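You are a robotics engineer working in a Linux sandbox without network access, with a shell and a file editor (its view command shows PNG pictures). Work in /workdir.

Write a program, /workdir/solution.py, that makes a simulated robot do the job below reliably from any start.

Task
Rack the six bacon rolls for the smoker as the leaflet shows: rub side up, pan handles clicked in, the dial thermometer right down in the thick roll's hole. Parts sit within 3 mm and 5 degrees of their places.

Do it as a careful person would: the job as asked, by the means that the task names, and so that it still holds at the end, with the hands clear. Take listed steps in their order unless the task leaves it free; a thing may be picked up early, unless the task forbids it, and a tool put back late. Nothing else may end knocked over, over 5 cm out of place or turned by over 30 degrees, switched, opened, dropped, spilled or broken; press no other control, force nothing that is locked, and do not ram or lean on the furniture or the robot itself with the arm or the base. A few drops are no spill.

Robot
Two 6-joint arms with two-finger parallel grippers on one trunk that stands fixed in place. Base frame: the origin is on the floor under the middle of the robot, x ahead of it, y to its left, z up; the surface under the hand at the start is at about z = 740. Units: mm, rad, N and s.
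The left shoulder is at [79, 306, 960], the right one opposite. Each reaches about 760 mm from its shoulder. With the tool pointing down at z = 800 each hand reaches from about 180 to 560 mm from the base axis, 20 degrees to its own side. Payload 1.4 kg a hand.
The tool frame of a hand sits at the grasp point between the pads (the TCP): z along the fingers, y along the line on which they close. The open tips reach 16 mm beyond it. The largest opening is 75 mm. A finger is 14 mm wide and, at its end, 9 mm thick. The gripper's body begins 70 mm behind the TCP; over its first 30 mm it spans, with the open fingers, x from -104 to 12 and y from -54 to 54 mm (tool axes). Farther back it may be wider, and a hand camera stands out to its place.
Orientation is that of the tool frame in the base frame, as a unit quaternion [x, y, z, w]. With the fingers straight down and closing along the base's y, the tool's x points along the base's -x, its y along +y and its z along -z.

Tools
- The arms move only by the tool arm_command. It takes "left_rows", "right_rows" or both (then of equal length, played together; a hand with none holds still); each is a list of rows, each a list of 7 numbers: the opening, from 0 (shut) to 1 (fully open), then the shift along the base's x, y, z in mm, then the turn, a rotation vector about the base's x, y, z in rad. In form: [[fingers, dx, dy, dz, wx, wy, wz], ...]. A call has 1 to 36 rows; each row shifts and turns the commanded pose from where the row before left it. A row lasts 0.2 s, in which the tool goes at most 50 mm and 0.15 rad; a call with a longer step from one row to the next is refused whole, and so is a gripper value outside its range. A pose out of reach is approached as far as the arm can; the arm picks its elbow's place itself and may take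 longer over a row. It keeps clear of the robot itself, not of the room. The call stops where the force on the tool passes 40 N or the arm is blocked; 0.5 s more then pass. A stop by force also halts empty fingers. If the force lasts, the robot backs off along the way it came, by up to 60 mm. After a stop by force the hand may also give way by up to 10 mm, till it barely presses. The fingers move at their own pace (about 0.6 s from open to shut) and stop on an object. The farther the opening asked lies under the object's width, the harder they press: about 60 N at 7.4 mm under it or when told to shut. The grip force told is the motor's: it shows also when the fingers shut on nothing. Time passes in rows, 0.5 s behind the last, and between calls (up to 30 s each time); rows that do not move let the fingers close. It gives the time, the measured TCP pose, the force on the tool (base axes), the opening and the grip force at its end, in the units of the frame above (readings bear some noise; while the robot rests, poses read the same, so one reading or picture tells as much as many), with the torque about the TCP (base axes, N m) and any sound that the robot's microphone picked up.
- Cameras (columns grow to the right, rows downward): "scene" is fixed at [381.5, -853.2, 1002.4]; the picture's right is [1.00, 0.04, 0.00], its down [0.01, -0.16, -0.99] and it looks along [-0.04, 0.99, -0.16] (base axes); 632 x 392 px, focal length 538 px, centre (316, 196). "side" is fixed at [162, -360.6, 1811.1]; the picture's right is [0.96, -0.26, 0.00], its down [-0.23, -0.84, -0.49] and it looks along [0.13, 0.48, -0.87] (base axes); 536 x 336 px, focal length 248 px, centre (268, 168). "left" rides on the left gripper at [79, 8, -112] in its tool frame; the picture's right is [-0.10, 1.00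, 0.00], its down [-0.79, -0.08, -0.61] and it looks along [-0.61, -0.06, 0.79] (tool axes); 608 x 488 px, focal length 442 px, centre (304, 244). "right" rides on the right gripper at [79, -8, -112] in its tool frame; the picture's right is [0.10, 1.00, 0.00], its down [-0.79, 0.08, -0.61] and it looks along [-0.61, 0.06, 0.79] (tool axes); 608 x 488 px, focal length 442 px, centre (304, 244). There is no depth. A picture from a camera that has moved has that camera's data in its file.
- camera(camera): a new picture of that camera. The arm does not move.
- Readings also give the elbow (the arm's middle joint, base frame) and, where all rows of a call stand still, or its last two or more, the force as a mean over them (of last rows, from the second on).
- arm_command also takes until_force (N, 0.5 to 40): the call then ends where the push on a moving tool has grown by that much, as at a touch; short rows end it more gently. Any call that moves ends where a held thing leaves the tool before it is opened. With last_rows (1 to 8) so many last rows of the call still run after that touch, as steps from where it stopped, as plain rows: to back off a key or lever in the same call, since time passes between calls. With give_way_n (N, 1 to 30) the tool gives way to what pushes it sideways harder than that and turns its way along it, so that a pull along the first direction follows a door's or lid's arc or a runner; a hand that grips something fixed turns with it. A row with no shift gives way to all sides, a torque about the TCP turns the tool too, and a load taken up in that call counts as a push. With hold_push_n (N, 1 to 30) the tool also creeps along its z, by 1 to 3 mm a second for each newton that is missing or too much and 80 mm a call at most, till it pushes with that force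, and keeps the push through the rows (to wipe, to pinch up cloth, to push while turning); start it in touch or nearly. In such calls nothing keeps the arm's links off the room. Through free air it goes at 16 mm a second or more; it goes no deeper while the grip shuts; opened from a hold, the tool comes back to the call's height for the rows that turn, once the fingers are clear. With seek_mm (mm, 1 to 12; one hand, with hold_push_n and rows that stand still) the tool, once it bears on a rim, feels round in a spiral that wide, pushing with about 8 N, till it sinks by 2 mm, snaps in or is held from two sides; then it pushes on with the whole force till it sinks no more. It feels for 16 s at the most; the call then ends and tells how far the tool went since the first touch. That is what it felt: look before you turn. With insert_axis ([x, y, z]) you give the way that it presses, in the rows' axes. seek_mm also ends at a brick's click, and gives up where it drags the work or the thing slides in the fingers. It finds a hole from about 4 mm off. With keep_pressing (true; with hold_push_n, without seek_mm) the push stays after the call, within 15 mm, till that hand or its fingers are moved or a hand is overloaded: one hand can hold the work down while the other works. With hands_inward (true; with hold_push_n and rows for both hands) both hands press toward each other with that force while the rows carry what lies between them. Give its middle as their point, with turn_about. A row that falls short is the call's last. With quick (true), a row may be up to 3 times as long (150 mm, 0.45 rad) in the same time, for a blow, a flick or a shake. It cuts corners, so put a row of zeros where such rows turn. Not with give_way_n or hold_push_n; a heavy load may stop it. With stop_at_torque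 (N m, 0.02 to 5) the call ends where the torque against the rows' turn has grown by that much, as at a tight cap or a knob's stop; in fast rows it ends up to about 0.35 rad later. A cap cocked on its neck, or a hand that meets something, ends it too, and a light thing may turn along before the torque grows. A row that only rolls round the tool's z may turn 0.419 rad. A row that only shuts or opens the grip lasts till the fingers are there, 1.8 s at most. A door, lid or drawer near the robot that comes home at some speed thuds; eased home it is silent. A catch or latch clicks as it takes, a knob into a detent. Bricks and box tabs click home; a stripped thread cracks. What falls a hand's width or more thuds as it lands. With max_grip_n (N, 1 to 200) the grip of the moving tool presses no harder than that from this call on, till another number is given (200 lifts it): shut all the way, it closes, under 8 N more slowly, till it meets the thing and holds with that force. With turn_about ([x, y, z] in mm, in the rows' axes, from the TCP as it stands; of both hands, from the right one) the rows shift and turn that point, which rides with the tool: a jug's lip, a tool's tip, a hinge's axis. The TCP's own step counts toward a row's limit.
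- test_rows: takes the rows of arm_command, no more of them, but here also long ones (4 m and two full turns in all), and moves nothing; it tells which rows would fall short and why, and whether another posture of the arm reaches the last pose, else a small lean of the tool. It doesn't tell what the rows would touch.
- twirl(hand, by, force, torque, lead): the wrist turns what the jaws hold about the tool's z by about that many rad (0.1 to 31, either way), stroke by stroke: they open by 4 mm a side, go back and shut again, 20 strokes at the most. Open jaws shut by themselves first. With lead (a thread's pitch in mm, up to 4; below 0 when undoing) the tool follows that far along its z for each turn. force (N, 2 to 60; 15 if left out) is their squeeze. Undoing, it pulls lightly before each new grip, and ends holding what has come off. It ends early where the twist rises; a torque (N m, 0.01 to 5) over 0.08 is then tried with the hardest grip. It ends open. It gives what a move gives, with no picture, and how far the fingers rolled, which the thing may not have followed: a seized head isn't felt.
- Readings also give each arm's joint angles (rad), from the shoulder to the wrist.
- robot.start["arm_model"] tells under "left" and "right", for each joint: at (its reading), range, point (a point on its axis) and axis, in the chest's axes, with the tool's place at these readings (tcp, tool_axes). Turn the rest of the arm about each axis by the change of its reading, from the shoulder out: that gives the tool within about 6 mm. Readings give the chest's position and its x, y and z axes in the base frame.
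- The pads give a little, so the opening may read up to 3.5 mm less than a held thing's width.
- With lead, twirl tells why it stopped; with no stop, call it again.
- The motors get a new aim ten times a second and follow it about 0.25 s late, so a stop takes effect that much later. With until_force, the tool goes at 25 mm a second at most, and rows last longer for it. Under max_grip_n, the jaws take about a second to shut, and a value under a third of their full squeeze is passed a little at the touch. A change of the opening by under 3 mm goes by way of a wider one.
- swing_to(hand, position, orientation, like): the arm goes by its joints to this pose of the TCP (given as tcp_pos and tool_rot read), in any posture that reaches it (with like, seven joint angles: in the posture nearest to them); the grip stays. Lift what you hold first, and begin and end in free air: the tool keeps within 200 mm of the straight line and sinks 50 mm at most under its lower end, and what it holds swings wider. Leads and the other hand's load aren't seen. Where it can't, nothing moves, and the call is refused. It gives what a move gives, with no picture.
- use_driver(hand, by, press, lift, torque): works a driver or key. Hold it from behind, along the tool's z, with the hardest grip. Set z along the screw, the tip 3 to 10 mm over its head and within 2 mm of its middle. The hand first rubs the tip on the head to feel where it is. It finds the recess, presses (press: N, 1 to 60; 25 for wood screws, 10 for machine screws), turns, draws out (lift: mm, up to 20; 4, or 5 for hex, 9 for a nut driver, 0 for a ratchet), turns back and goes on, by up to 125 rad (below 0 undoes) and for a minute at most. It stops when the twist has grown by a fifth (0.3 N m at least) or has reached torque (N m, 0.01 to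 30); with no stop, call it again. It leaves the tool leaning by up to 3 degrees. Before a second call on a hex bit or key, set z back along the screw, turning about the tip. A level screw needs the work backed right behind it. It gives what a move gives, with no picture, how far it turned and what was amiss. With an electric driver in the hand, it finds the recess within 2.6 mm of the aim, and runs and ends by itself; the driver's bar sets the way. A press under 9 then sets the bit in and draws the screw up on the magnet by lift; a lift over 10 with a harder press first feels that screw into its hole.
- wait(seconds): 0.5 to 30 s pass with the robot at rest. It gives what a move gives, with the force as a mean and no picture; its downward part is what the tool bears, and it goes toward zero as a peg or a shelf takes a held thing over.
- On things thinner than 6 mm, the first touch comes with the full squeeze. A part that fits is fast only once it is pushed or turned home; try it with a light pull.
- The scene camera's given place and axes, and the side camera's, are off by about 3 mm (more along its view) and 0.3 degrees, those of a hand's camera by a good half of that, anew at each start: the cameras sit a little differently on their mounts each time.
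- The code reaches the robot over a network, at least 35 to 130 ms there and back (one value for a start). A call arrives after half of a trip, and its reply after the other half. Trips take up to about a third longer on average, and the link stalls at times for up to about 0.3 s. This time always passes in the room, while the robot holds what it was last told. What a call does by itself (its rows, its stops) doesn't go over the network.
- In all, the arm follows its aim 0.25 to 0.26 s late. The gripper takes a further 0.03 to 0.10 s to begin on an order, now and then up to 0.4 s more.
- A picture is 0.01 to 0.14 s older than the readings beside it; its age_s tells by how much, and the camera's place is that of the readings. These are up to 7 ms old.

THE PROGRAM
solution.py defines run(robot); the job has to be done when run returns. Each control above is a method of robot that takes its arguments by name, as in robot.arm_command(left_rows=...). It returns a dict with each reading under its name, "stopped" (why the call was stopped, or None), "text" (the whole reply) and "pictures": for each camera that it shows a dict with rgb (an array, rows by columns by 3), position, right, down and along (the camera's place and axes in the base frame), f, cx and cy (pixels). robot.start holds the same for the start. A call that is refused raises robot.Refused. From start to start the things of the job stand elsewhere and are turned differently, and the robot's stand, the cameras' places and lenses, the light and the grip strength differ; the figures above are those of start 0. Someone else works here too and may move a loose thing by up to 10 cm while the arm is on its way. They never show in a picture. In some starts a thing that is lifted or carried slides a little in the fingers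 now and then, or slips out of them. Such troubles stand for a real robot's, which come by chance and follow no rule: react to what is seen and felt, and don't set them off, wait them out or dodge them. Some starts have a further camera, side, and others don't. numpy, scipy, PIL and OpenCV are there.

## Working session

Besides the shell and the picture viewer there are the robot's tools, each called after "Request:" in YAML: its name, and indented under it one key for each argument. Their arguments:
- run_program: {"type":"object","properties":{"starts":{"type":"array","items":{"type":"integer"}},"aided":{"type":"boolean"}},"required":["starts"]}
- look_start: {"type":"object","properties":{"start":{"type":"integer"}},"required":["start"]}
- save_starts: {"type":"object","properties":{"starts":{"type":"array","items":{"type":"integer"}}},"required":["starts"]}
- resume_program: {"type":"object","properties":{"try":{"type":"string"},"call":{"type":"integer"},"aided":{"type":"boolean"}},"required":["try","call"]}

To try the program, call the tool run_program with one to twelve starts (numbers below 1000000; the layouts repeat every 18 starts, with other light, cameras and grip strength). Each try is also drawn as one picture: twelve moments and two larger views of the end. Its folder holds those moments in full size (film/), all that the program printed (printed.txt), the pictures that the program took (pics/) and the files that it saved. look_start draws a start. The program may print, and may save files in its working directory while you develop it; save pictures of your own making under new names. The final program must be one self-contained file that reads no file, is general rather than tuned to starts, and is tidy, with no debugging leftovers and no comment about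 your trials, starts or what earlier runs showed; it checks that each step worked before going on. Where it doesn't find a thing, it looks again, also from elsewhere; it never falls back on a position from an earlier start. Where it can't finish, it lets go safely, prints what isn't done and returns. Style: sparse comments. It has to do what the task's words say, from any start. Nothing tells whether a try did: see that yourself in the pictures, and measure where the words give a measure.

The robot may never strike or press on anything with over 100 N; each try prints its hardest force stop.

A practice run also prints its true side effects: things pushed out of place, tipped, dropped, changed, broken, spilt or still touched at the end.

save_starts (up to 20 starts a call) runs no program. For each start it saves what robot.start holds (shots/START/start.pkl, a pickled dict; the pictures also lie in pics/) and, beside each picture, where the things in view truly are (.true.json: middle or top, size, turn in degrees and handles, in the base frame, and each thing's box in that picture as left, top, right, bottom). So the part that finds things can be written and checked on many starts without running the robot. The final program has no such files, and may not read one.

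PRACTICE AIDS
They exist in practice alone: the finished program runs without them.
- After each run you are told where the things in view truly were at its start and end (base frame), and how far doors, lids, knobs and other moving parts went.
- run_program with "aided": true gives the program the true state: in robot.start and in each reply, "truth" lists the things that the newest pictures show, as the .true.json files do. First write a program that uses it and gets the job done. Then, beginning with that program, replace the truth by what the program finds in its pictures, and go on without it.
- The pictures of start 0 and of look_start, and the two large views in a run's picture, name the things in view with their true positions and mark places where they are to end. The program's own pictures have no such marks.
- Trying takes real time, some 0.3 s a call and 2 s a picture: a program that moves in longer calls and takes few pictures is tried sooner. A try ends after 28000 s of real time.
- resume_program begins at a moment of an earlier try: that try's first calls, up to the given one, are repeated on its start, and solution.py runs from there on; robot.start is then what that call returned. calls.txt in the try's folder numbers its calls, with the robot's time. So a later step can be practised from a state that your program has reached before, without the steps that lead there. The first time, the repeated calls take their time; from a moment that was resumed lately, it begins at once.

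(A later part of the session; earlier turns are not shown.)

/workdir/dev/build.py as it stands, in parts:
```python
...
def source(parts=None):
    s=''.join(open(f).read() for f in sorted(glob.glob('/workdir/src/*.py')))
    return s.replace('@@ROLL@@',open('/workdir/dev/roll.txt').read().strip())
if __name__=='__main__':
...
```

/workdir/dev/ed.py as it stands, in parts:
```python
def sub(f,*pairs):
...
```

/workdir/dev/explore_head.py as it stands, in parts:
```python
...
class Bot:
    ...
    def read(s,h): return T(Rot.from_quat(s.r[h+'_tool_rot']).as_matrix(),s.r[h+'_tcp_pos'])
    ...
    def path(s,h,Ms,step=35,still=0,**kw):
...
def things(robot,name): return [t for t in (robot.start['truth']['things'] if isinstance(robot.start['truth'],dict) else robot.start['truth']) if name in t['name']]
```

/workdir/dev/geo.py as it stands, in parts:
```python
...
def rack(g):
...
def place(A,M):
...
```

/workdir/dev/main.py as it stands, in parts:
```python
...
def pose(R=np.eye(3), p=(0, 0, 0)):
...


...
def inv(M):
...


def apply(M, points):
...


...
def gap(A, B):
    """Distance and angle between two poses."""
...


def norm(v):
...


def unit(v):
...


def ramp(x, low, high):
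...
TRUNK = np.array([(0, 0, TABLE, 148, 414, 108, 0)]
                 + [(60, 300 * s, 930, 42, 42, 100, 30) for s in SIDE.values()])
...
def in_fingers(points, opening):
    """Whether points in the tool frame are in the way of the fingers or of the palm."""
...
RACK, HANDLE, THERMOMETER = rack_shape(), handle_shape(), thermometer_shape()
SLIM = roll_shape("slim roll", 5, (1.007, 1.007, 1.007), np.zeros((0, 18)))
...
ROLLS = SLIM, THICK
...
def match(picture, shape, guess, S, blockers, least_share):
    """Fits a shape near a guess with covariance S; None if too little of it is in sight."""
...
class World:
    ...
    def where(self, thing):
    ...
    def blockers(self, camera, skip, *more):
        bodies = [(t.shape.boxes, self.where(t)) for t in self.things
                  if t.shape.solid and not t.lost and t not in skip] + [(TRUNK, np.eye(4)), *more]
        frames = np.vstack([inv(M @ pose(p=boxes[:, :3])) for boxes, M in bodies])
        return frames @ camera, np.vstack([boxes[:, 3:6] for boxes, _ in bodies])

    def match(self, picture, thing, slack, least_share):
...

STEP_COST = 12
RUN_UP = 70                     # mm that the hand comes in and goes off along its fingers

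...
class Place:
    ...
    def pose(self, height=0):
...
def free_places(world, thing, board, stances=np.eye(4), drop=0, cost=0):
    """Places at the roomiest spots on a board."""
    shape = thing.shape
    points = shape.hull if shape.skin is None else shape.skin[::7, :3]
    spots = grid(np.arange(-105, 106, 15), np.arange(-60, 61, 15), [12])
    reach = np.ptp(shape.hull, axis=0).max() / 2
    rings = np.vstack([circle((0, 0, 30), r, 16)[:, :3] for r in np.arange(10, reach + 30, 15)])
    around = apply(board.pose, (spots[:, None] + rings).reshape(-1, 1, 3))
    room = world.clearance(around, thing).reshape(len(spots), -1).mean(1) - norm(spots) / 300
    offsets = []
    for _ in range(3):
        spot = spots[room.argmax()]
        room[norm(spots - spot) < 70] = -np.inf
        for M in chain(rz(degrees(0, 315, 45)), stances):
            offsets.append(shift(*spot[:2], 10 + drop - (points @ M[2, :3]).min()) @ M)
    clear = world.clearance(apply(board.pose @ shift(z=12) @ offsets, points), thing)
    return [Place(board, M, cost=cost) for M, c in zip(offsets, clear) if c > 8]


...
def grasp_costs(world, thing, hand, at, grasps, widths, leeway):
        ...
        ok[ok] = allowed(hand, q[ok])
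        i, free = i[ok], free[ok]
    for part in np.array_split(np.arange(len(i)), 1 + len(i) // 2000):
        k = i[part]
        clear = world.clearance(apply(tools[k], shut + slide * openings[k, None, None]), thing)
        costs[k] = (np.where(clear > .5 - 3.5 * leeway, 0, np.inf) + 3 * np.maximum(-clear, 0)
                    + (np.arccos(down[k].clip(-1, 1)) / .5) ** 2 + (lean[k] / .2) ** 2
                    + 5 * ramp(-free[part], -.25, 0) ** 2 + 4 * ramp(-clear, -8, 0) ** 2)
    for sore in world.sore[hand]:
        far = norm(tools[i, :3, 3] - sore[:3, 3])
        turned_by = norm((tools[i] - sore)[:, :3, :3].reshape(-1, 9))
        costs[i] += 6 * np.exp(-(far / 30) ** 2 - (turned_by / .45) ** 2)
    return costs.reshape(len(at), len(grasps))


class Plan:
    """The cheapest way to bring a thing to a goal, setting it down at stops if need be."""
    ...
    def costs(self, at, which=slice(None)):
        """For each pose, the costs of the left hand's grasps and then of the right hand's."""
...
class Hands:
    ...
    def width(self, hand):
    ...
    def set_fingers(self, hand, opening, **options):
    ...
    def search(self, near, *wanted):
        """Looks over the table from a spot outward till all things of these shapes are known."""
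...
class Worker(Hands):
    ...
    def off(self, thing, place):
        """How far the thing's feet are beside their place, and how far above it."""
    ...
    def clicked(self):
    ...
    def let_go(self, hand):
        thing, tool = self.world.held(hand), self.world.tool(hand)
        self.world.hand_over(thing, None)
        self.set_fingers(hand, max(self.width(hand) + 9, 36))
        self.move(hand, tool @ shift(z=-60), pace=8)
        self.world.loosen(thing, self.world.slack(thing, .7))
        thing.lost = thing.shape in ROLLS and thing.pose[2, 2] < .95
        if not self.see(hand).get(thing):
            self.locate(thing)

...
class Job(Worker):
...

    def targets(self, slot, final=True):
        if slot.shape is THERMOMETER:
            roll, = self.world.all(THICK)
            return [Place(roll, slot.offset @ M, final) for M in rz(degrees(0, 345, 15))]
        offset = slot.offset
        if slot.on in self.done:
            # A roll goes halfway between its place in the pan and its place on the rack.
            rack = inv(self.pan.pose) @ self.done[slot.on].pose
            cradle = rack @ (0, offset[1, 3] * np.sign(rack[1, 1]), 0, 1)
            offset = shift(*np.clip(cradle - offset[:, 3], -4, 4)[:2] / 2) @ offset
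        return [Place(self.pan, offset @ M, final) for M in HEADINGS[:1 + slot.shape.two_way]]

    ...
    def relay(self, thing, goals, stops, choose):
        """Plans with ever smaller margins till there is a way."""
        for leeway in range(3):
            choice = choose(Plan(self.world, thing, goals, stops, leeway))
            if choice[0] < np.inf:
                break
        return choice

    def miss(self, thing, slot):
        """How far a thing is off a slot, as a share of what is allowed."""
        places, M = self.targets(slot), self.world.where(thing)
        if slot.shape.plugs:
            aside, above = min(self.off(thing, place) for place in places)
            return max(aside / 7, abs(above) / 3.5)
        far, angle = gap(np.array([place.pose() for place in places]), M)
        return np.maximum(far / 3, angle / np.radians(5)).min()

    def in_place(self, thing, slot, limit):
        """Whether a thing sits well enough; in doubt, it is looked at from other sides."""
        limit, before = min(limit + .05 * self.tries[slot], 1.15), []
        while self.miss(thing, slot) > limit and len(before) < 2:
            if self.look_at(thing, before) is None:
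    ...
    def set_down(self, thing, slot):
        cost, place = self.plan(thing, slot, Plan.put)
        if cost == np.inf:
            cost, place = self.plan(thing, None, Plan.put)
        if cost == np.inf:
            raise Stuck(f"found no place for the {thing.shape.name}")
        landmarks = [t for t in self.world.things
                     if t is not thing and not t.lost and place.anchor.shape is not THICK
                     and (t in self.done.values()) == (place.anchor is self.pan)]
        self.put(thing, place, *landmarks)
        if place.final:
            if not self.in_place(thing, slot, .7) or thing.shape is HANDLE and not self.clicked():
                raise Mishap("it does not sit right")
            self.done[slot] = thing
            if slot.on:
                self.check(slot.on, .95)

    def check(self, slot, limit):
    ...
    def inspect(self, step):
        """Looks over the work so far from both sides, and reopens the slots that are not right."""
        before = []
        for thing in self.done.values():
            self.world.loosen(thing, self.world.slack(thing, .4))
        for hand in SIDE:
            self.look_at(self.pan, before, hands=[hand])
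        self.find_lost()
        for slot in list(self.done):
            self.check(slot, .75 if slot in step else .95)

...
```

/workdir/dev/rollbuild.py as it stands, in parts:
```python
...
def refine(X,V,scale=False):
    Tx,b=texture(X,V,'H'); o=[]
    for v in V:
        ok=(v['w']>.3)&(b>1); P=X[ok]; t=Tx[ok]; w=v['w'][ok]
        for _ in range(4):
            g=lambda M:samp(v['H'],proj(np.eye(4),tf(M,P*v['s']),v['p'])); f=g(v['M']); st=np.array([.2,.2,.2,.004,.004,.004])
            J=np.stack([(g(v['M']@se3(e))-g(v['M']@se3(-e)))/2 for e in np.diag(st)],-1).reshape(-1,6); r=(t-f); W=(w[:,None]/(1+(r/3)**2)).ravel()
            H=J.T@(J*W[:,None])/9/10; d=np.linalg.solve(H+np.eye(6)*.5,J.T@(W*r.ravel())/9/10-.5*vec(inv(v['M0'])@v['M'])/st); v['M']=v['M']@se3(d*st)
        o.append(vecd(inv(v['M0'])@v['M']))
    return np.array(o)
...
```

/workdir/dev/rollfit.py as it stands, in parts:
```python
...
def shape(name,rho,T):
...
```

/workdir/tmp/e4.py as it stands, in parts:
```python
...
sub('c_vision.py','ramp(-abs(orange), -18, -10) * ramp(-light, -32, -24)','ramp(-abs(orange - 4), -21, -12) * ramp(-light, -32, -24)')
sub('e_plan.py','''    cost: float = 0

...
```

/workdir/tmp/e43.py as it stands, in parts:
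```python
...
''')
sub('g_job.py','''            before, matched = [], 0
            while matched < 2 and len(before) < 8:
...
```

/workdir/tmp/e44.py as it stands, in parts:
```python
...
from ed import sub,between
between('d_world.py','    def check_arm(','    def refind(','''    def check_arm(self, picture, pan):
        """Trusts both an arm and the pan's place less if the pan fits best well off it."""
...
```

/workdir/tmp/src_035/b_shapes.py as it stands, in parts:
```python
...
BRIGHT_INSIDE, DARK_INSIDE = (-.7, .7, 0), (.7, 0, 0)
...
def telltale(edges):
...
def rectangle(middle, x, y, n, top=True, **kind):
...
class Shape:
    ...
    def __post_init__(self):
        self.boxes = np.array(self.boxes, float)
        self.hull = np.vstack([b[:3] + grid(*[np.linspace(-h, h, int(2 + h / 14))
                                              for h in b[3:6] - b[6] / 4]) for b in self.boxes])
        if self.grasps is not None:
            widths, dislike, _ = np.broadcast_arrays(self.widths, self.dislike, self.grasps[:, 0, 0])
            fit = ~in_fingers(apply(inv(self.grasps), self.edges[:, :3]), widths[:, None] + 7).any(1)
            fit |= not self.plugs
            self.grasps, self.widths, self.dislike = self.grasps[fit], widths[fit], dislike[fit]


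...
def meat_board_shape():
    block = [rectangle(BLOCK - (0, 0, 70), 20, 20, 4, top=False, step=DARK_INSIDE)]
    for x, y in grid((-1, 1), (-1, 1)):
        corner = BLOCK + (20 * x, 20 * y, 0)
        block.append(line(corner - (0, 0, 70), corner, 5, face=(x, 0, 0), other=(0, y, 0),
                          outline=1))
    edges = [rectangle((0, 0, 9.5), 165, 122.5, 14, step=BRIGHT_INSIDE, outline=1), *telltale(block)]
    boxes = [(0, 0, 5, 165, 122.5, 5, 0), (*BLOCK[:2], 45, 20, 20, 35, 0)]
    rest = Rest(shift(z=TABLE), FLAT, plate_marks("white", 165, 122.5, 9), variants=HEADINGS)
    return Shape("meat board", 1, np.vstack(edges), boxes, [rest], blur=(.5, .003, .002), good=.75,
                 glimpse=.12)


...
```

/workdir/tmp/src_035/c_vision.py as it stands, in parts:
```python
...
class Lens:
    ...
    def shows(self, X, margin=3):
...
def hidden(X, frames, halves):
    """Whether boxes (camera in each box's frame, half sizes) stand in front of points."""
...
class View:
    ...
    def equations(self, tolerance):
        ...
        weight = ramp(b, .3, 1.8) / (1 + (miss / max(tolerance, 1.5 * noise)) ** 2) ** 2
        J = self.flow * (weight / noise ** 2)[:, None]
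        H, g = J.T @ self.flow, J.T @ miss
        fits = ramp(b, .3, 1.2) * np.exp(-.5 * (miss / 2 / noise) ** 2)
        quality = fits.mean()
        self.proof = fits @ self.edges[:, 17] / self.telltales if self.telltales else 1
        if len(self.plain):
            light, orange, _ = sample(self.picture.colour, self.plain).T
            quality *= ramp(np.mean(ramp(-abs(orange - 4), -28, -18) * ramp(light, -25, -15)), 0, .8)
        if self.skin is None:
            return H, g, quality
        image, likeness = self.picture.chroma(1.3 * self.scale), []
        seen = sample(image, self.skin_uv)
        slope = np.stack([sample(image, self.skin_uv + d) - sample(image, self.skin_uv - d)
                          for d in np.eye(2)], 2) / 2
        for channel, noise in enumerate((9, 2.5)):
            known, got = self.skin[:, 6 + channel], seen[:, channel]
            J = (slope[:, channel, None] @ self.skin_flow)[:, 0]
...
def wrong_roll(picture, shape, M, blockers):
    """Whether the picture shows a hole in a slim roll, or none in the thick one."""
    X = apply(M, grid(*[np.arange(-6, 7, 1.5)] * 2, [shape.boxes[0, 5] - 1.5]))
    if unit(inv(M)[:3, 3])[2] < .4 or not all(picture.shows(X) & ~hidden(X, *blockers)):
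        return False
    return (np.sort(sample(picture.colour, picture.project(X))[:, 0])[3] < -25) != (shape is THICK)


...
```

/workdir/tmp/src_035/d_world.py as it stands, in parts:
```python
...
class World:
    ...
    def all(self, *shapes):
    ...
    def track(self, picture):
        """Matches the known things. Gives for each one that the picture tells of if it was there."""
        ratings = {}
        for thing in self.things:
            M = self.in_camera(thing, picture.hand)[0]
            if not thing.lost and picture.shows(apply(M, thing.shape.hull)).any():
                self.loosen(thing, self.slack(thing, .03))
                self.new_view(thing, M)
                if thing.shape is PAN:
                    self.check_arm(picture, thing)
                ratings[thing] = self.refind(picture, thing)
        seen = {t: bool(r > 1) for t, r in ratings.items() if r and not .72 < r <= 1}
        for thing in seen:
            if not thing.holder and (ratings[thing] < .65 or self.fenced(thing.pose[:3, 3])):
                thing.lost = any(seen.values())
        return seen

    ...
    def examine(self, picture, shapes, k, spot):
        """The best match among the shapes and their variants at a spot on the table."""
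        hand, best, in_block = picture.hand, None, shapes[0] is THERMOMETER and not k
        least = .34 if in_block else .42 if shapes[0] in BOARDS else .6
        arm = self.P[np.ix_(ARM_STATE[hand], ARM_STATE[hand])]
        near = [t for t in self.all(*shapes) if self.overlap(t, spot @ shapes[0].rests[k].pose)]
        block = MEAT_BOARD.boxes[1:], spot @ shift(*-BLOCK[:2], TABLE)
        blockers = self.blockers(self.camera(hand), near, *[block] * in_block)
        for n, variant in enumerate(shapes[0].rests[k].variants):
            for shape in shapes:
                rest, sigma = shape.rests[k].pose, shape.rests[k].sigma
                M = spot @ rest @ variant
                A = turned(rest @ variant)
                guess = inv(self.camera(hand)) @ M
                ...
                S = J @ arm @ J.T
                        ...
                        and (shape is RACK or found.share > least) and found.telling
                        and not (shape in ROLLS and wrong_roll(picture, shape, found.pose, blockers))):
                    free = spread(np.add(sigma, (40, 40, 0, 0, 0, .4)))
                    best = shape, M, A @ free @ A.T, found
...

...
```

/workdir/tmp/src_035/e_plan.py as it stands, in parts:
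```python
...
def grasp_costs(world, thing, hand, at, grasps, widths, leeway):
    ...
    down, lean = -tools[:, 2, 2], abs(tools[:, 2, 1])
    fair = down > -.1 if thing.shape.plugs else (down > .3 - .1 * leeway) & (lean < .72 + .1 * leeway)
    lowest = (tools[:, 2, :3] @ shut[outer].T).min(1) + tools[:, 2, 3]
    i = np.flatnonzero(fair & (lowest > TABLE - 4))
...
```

```bash
cd /workdir && cat > tmp/t63.py <<'E'
import re,glob,sys,numpy as np
np.set_printoptions(precision=2,suppress=True,linewidth=200)
R={}
for d in sorted(sum([glob.glob(f'/workdir/runs/{r}*') for r in sys.argv[1:]],[])):
    cur=None
    for l in open(d+'/notes.txt'):
        if l.startswith('WORK_ON'): slot=l[8:].strip()
        if l.startswith('PUT'): cur=l if 'final=True' in l else None; ms=[]; bad=False
        if l.startswith('MISHAP'): bad=True
        if cur and l.strip().startswith('m#'): ms.append(np.array(re.search(r'\[(.*?)\]',l).group(1).split(),float))
        if cur and l.startswith('  => off') and not bad and ms:
            post=np.array(re.search(r'\[(.*?)\]',l).group(1).split(),float)
            R.setdefault(re.match(r'PUT ([a-z]+)',cur).group(1),[]).append((ms[-1],post,len(ms),slot,d[-8:])); cur=None
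for k in ('rack','slim','thick'):
    pre,post,n=(np.array([r[i] for r in R[k]]) for i in range(3))
    print(k,len(n),'moves',n.mean().round(1)); print('  pre ',pre.mean(0),pre.std(0)); print('  post',post.mean(0),post.std(0)); print('  diff',(post-pre).mean(0),(post-pre).std(0))
    for r in R[k]:
        if np.hypot(*r[1][:2])>1.7: print('     ',r[4],r[3],r[0],r[1])
E
python tmp/t63.py 032 033 035
```

```text
rack 48 moves 5.4
  pre  [ 0.06  0.05  1.94  0.03 -0.02  0.01] [0.46 0.53 0.6  0.15 0.16 0.13]
  post [ 0.1  -0.19  0.24  0.09  0.01 -0.02] [0.84 1.02 0.47 0.27 0.56 0.13]
  diff [ 0.04 -0.24 -1.71  0.06  0.03 -0.03] [0.74 1.03 0.73 0.29 0.58 0.14]
      start102 far rack [ 0.3 -0.   0.6 -0.1 -0.1  0. ] [-0.2  2.1  0.  -0.6 -0.4 -0.3]
      start105 far rack [ 2.2  1.1  2.1  0.1 -0.7  0.1] [ 2.9 -1.2  0.   0.3  0.4  0. ]
      start107 far rack [-0.3 -0.4  1.3 -0.1  0.1 -0. ] [ 0.8 -3.   0.1  0.1 -0.1 -0.2]
      start107 near rack [-0.3  0.1  1.6  0.1 -0.2  0.2] [ 0.3 -1.7  0.2 -0.1 -0.   0.1]
      start106 far rack [ 0.   0.3  1.7  0.1 -0.   0.1] [-1.4 -1.3  0.1 -0.4 -0.6  0.4]
      start106 near rack [ 1.   2.9  1.8  0.4 -0.1  0.3] [ 2.6  1.7  3.3  0.2 -3.1 -0.2]
      start110 far rack [ 0.1  0.2  2.1  0.2 -0.  -0.3] [ 1.3 -1.9  0.1  0.3  0.1 -0.1]
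      start116 far rack [ 0.2  0.3  0.9  0.1 -0.1  0.2] [ 0.2  2.1 -0.  -0.4 -0.2  0.2]
slim 114 moves 2.8
  pre  [ 0.02  0.06  1.94  0.04 -0.01 -0.01] [0.37 0.35 0.66 0.14 0.14 0.13]
  post [-0.07  0.37  0.21 -0.04  0.14 -0.06] [0.74 0.7  0.09 0.48 0.36 0.22]
  diff [-0.09  0.3  -1.74 -0.09  0.14 -0.05] [0.75 0.72 0.58 0.51 0.35 0.21]
      start101 far middle roll [-0.3  0.6  1.7  0.1 -0.1  0. ] [-1.9 -0.   0.2  0.2  0.3 -0.1]
      start101 near left roll [-0.1  0.7  1.6  0.1  0.1 -0.1] [ 0.6  1.7  0.1 -0.3 -0.1  0. ]
      start106 far middle roll [-0.1 -0.1  0.7  0.  -0.3 -0.1] [-1.4 -1.1 -0.   0.7  0.1 -0.5]
      start109 far left roll [-0.3  0.5  1.9  0.3 -0.1  0.1] [-0.1  1.8  0.2 -0.1 -0.1  0. ]
      start110 far middle roll [-0.4  0.   2.2 -0.   0.  -0.2] [ 1.   1.4  0.2 -0.4 -0.  -0.1]
      start111 far right roll [-0.1 -0.8  1.7  0.   0.1  0. ] [-1.5 -1.   0.1  1.   0.7 -0.3]
      start112 far middle roll [-0.1 -0.1  2.   0.3  0.3 -0.1] [ 0.1  2.4  0.2 -0.3  0.1 -0.1]
      start112 near right roll [ 0.1 -0.1  1.8  0.3 -0.  -0.1] [ 1.   1.4  0.2  0.1 -0.2 -0. ]
      start113 far middle roll [ 0.1  0.4  1.7  0.2  0.1 -0.1] [-0.6  1.9  0.1 -0.7  0.6 -0.4]
      start113 near right roll [ 0.4  0.7  2.6 -0.2 -0.1 -0.1] [ 2.   0.6  0.2  0.4 -0.1 -0.2]
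      start114 near right roll [-0.5  0.4  1.1  0.1  0.1 -0.1] [ 0.7  1.8  0.2 -0.3  0.  -0.1]
      start115 near right roll [ 0.5 -0.3  1.5 -0.1 -0.3  0.1] [ 1.8  0.6  0.2  0.2 -0.2  0.4]
      start117 far right roll [-0.3  0.4  2.9  0.1  0.1 -0.1] [-0.8  2.   0.3  0.9  0.   0.5]
      start117 far middle roll [-0.6  0.1  1.1 -0.   0.1 -0.2] [-2.  -0.8  0.2  0.2  0.5 -0.5]
thick 21 moves 2.9
  pre  [0.07 0.07 1.83 0.04 0.01 0.03] [0.4  0.3  0.51 0.12 0.12 0.14]
  post [ 0.39  0.21  0.18 -0.06 -0.31 -0.08] [0.5  0.56 0.09 0.52 0.17 0.24]
  diff [ 0.32  0.14 -1.65 -0.1  -0.33 -0.1 ] [0.55 0.46 0.45 0.55 0.21 0.27]
      start110 thick roll [-0.6  0.4  1.7  0.2 -0.1 -0.1] [ 0.6  1.6  0.2 -0.2 -0.3 -0.3]
      start113 thick roll [ 0.3 -0.3  2.2 -0.2 -0.   0. ] [ 1.8 -0.1  0.2 -0.3 -0.4 -0.1]
```

```bash
cd /workdir && cat > tmp/e60.py <<'E'
import sys; sys.path.insert(0,'/workdir/dev')
from ed import *
sub('d_world.py', '''                  if t.shape.solid and not t.lost and t not in skip] + [(TRUNK, np.eye(4)), *more]
''', '''                  if t.shape.solid and not t.lost and t not in skip]
        bodies += [(TRUNK + (0, 0, 0, 22, 22, 0, 0), np.eye(4)), *more]
''')
sub('e_plan.py', '''    for sore in world.sore[hand]:
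        far = norm(tools[i, :3, 3] - sore[:3, 3])
        turned_by = norm((tools[i] - sore)[:, :3, :3].reshape(-1, 9))
        costs[i] += 6 * np.exp(-(far / 30) ** 2 - (turned_by / .45) ** 2)
''', '''    failures = 0
    for sore in world.sore[hand]:
        far = norm(tools[i, :3, 3] - sore[:3, 3])
        turned_by = norm((tools[i] - sore)[:, :3, :3].reshape(-1, 9))
        failures += np.exp(-(far / 30) ** 2 - (turned_by / .45) ** 2)
    costs[i] += 3 * failures * (1 + failures)
''', '''    for _ in range(3):
        spot = spots[room.argmax()]
        room[norm(spots - spot) < 70] = -np.inf
''', '''    for _ in range(4):
        spot = spots[room.argmax()]
        room[norm(spots - spot) < 60] = -np.inf
''')
sub('g_job.py', '''        self.set_fingers(hand, max(self.width(hand) + 9, 36))
''', '''        self.set_fingers(hand, max(self.width(hand) + (6.5 if thing.shape is SLIM else 9), 36))
''', '''        """Plans with ever smaller margins till there is a way."""
        for leeway in range(3):
            choice = choose(Plan(self.world, thing, goals, stops, leeway))
            if choice[0] < np.inf:
                break
        return choice
''', '''        """Plans with ever smaller margins till there is a good way."""
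        choices = []
        for leeway in range(3):
            cost, *how = choose(Plan(self.world, thing, goals, stops, leeway))
            choices.append((cost + LEEWAY_COST * leeway, *how))
            best = min(choices, key=lambda choice: choice[0])
            if best[0] < LEEWAY_COST * (leeway + 1):
                break
        return best
''', '''    def targets(self, slot, final=True):
''', '''    def targets(self, slot, final=True, share=.5):
''', '''            # A roll goes halfway between its place in the pan and its place on the rack.
''', '''            # A roll goes this share of the way from its place in the pan to that on the rack.
''', '''-4, 4)[:2] / 2) @ offset''', '''-4, 4)[:2] * share) @ offset''',
'''        places, M = self.targets(slot), self.world.where(thing)
        if slot.shape.plugs:
            aside, above = min(self.off(thing, place) for place in places)
            return max(aside / 7, abs(above) / 3.5)
        far, angle = gap(np.array([place.pose() for place in places]), M)
        return np.maximum(far / 3, angle / np.radians(5)).min()
''', '''        if slot.shape.plugs:
            aside, above = min(self.off(thing, place) for place in self.targets(slot))
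            return max(aside / 7, abs(above) / 3.5)
        misses = []
        for share in (0, 1):
            places = np.array([place.pose() for place in self.targets(slot, share=share)])
            far, angle = gap(places, self.world.where(thing))
            misses.append(np.maximum(far / 3, angle / np.radians(5)).min())
        return max(misses)
''', '''            if not self.in_place(thing, slot, .7) or thing.shape is HANDLE and not self.clicked():
                raise''', '''            sits = self.in_place(thing, slot, .78 if thing.shape in ROLLS else .65)
            if not sits or thing.shape is HANDLE and not self.clicked():
                raise''', '''.75 if slot in step else .95)''', '''.8 if slot in step else .92)''', '''self.check(slot.on, .95)''', '''self.check(slot.on, .9)''')
sub('e_plan.py', '''STEP_COST = 12
''', '''STEP_COST = 12                  # of setting a thing down on the way
LEEWAY_COST = 60                # of making do with smaller margins
''')
E
python tmp/e60.py && python dev/build.py dev/tail.py && awk 'length>100 {print FILENAME": "FNR": "length}' src/*.py; python -c "import ast;ast.parse(open('solution.py').read())"; python -m pyflakes dev/main.py 2>&1 | head
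```

```text
src/b_shapes.py: 91: 101
src/b_shapes.py: 92: 101
src/b_shapes.py: 136: 101
src/c_vision.py: 228: 101
src/d_world.py: 265: 101
src/d_world.py: 348: 103
src/e_plan.py: 61: 102
python3.13: No module named pyflakes
```

```bash
cd /workdir && cat > tmp/e61.py <<'E'
import sys; sys.path.insert(0,'/workdir/dev')
from ed import *
sub('b_shapes.py', '''            widths, dislike, _ = np.broadcast_arrays(self.widths, self.dislike, self.grasps[:, 0, 0])
            fit = ~in_fingers(apply(inv(self.grasps), self.edges[:, :3]), widths[:, None] + 7).any(1)
            fit |= not self.plugs
''', '''            widths, dislike = (x + np.zeros(len(self.grasps)) for x in (self.widths, self.dislike))
            points = apply(inv(self.grasps), self.edges[:, :3])
            fit = ~in_fingers(points, widths[:, None] + 7).any(1) | (not self.plugs)
''', '''    edges = [rectangle((0, 0, 9.5), 165, 122.5, 14, step=BRIGHT_INSIDE, outline=1), *telltale(block)]
''', '''    edges = [rectangle((0, 0, 9.5), 165, 122.5, 14, step=BRIGHT_INSIDE, outline=1)]
    edges += telltale(block)
''')
sub('c_vision.py', '''            quality *= ramp(np.mean(ramp(-abs(orange - 4), -28, -18) * ramp(light, -25, -15)), 0, .8)
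''', '''            colourless = ramp(-abs(orange - 4), -28, -18) * ramp(light, -25, -15)
            quality *= ramp(colourless.mean(), 0, .8)
''')
sub('d_world.py', '''        """Matches the known things. Gives for each one that the picture tells of if it was there."""
''', '''        """Matches the known things. Gives, for each that the picture tells of, if it is there."""
''', '''                        and not (shape in ROLLS and wrong_roll(picture, shape, found.pose, blockers))):
''', '''                        and not wrong_roll(picture, shape, found.pose, blockers)):
''')
sub('c_vision.py', '''    if unit(inv(M)[:3, 3])[2] < .4 or not all(picture.shows(X) & ~hidden(X, *blockers)):
        return False
''', '''    if (shape not in ROLLS or unit(inv(M)[:3, 3])[2] < .4
            or not all(picture.shows(X) & ~hidden(X, *blockers))):
        return False
''')
sub('e_plan.py', '''    fair = down > -.1 if thing.shape.plugs else (down > .3 - .1 * leeway) & (lean < .72 + .1 * leeway)
''', '''    steep = (down > .3 - .1 * leeway) & (lean < .72 + .1 * leeway)
    fair = down > -.1 if thing.shape.plugs else steep
''')
E
python tmp/e61.py && python dev/build.py dev/tail.py && awk 'length>100 {print FILENAME": "FNR": "length}' src/*.py; python -c "
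import sys; sys.path.insert(0,'dev'); import main
print([(s.name,len(s.grasps)) for s in (main.RACK,main.HANDLE,main.THERMOMETER,main.SLIM)])"; df -h /workdir | tail -1; du -sh runs
```

```text
[('rack', 34), ('handle', 1156), ('thermometer', 1584), ('slim roll', 1440)]
/dev/vda        252G  3.4G   78G   5% /
1.8G	runs
```

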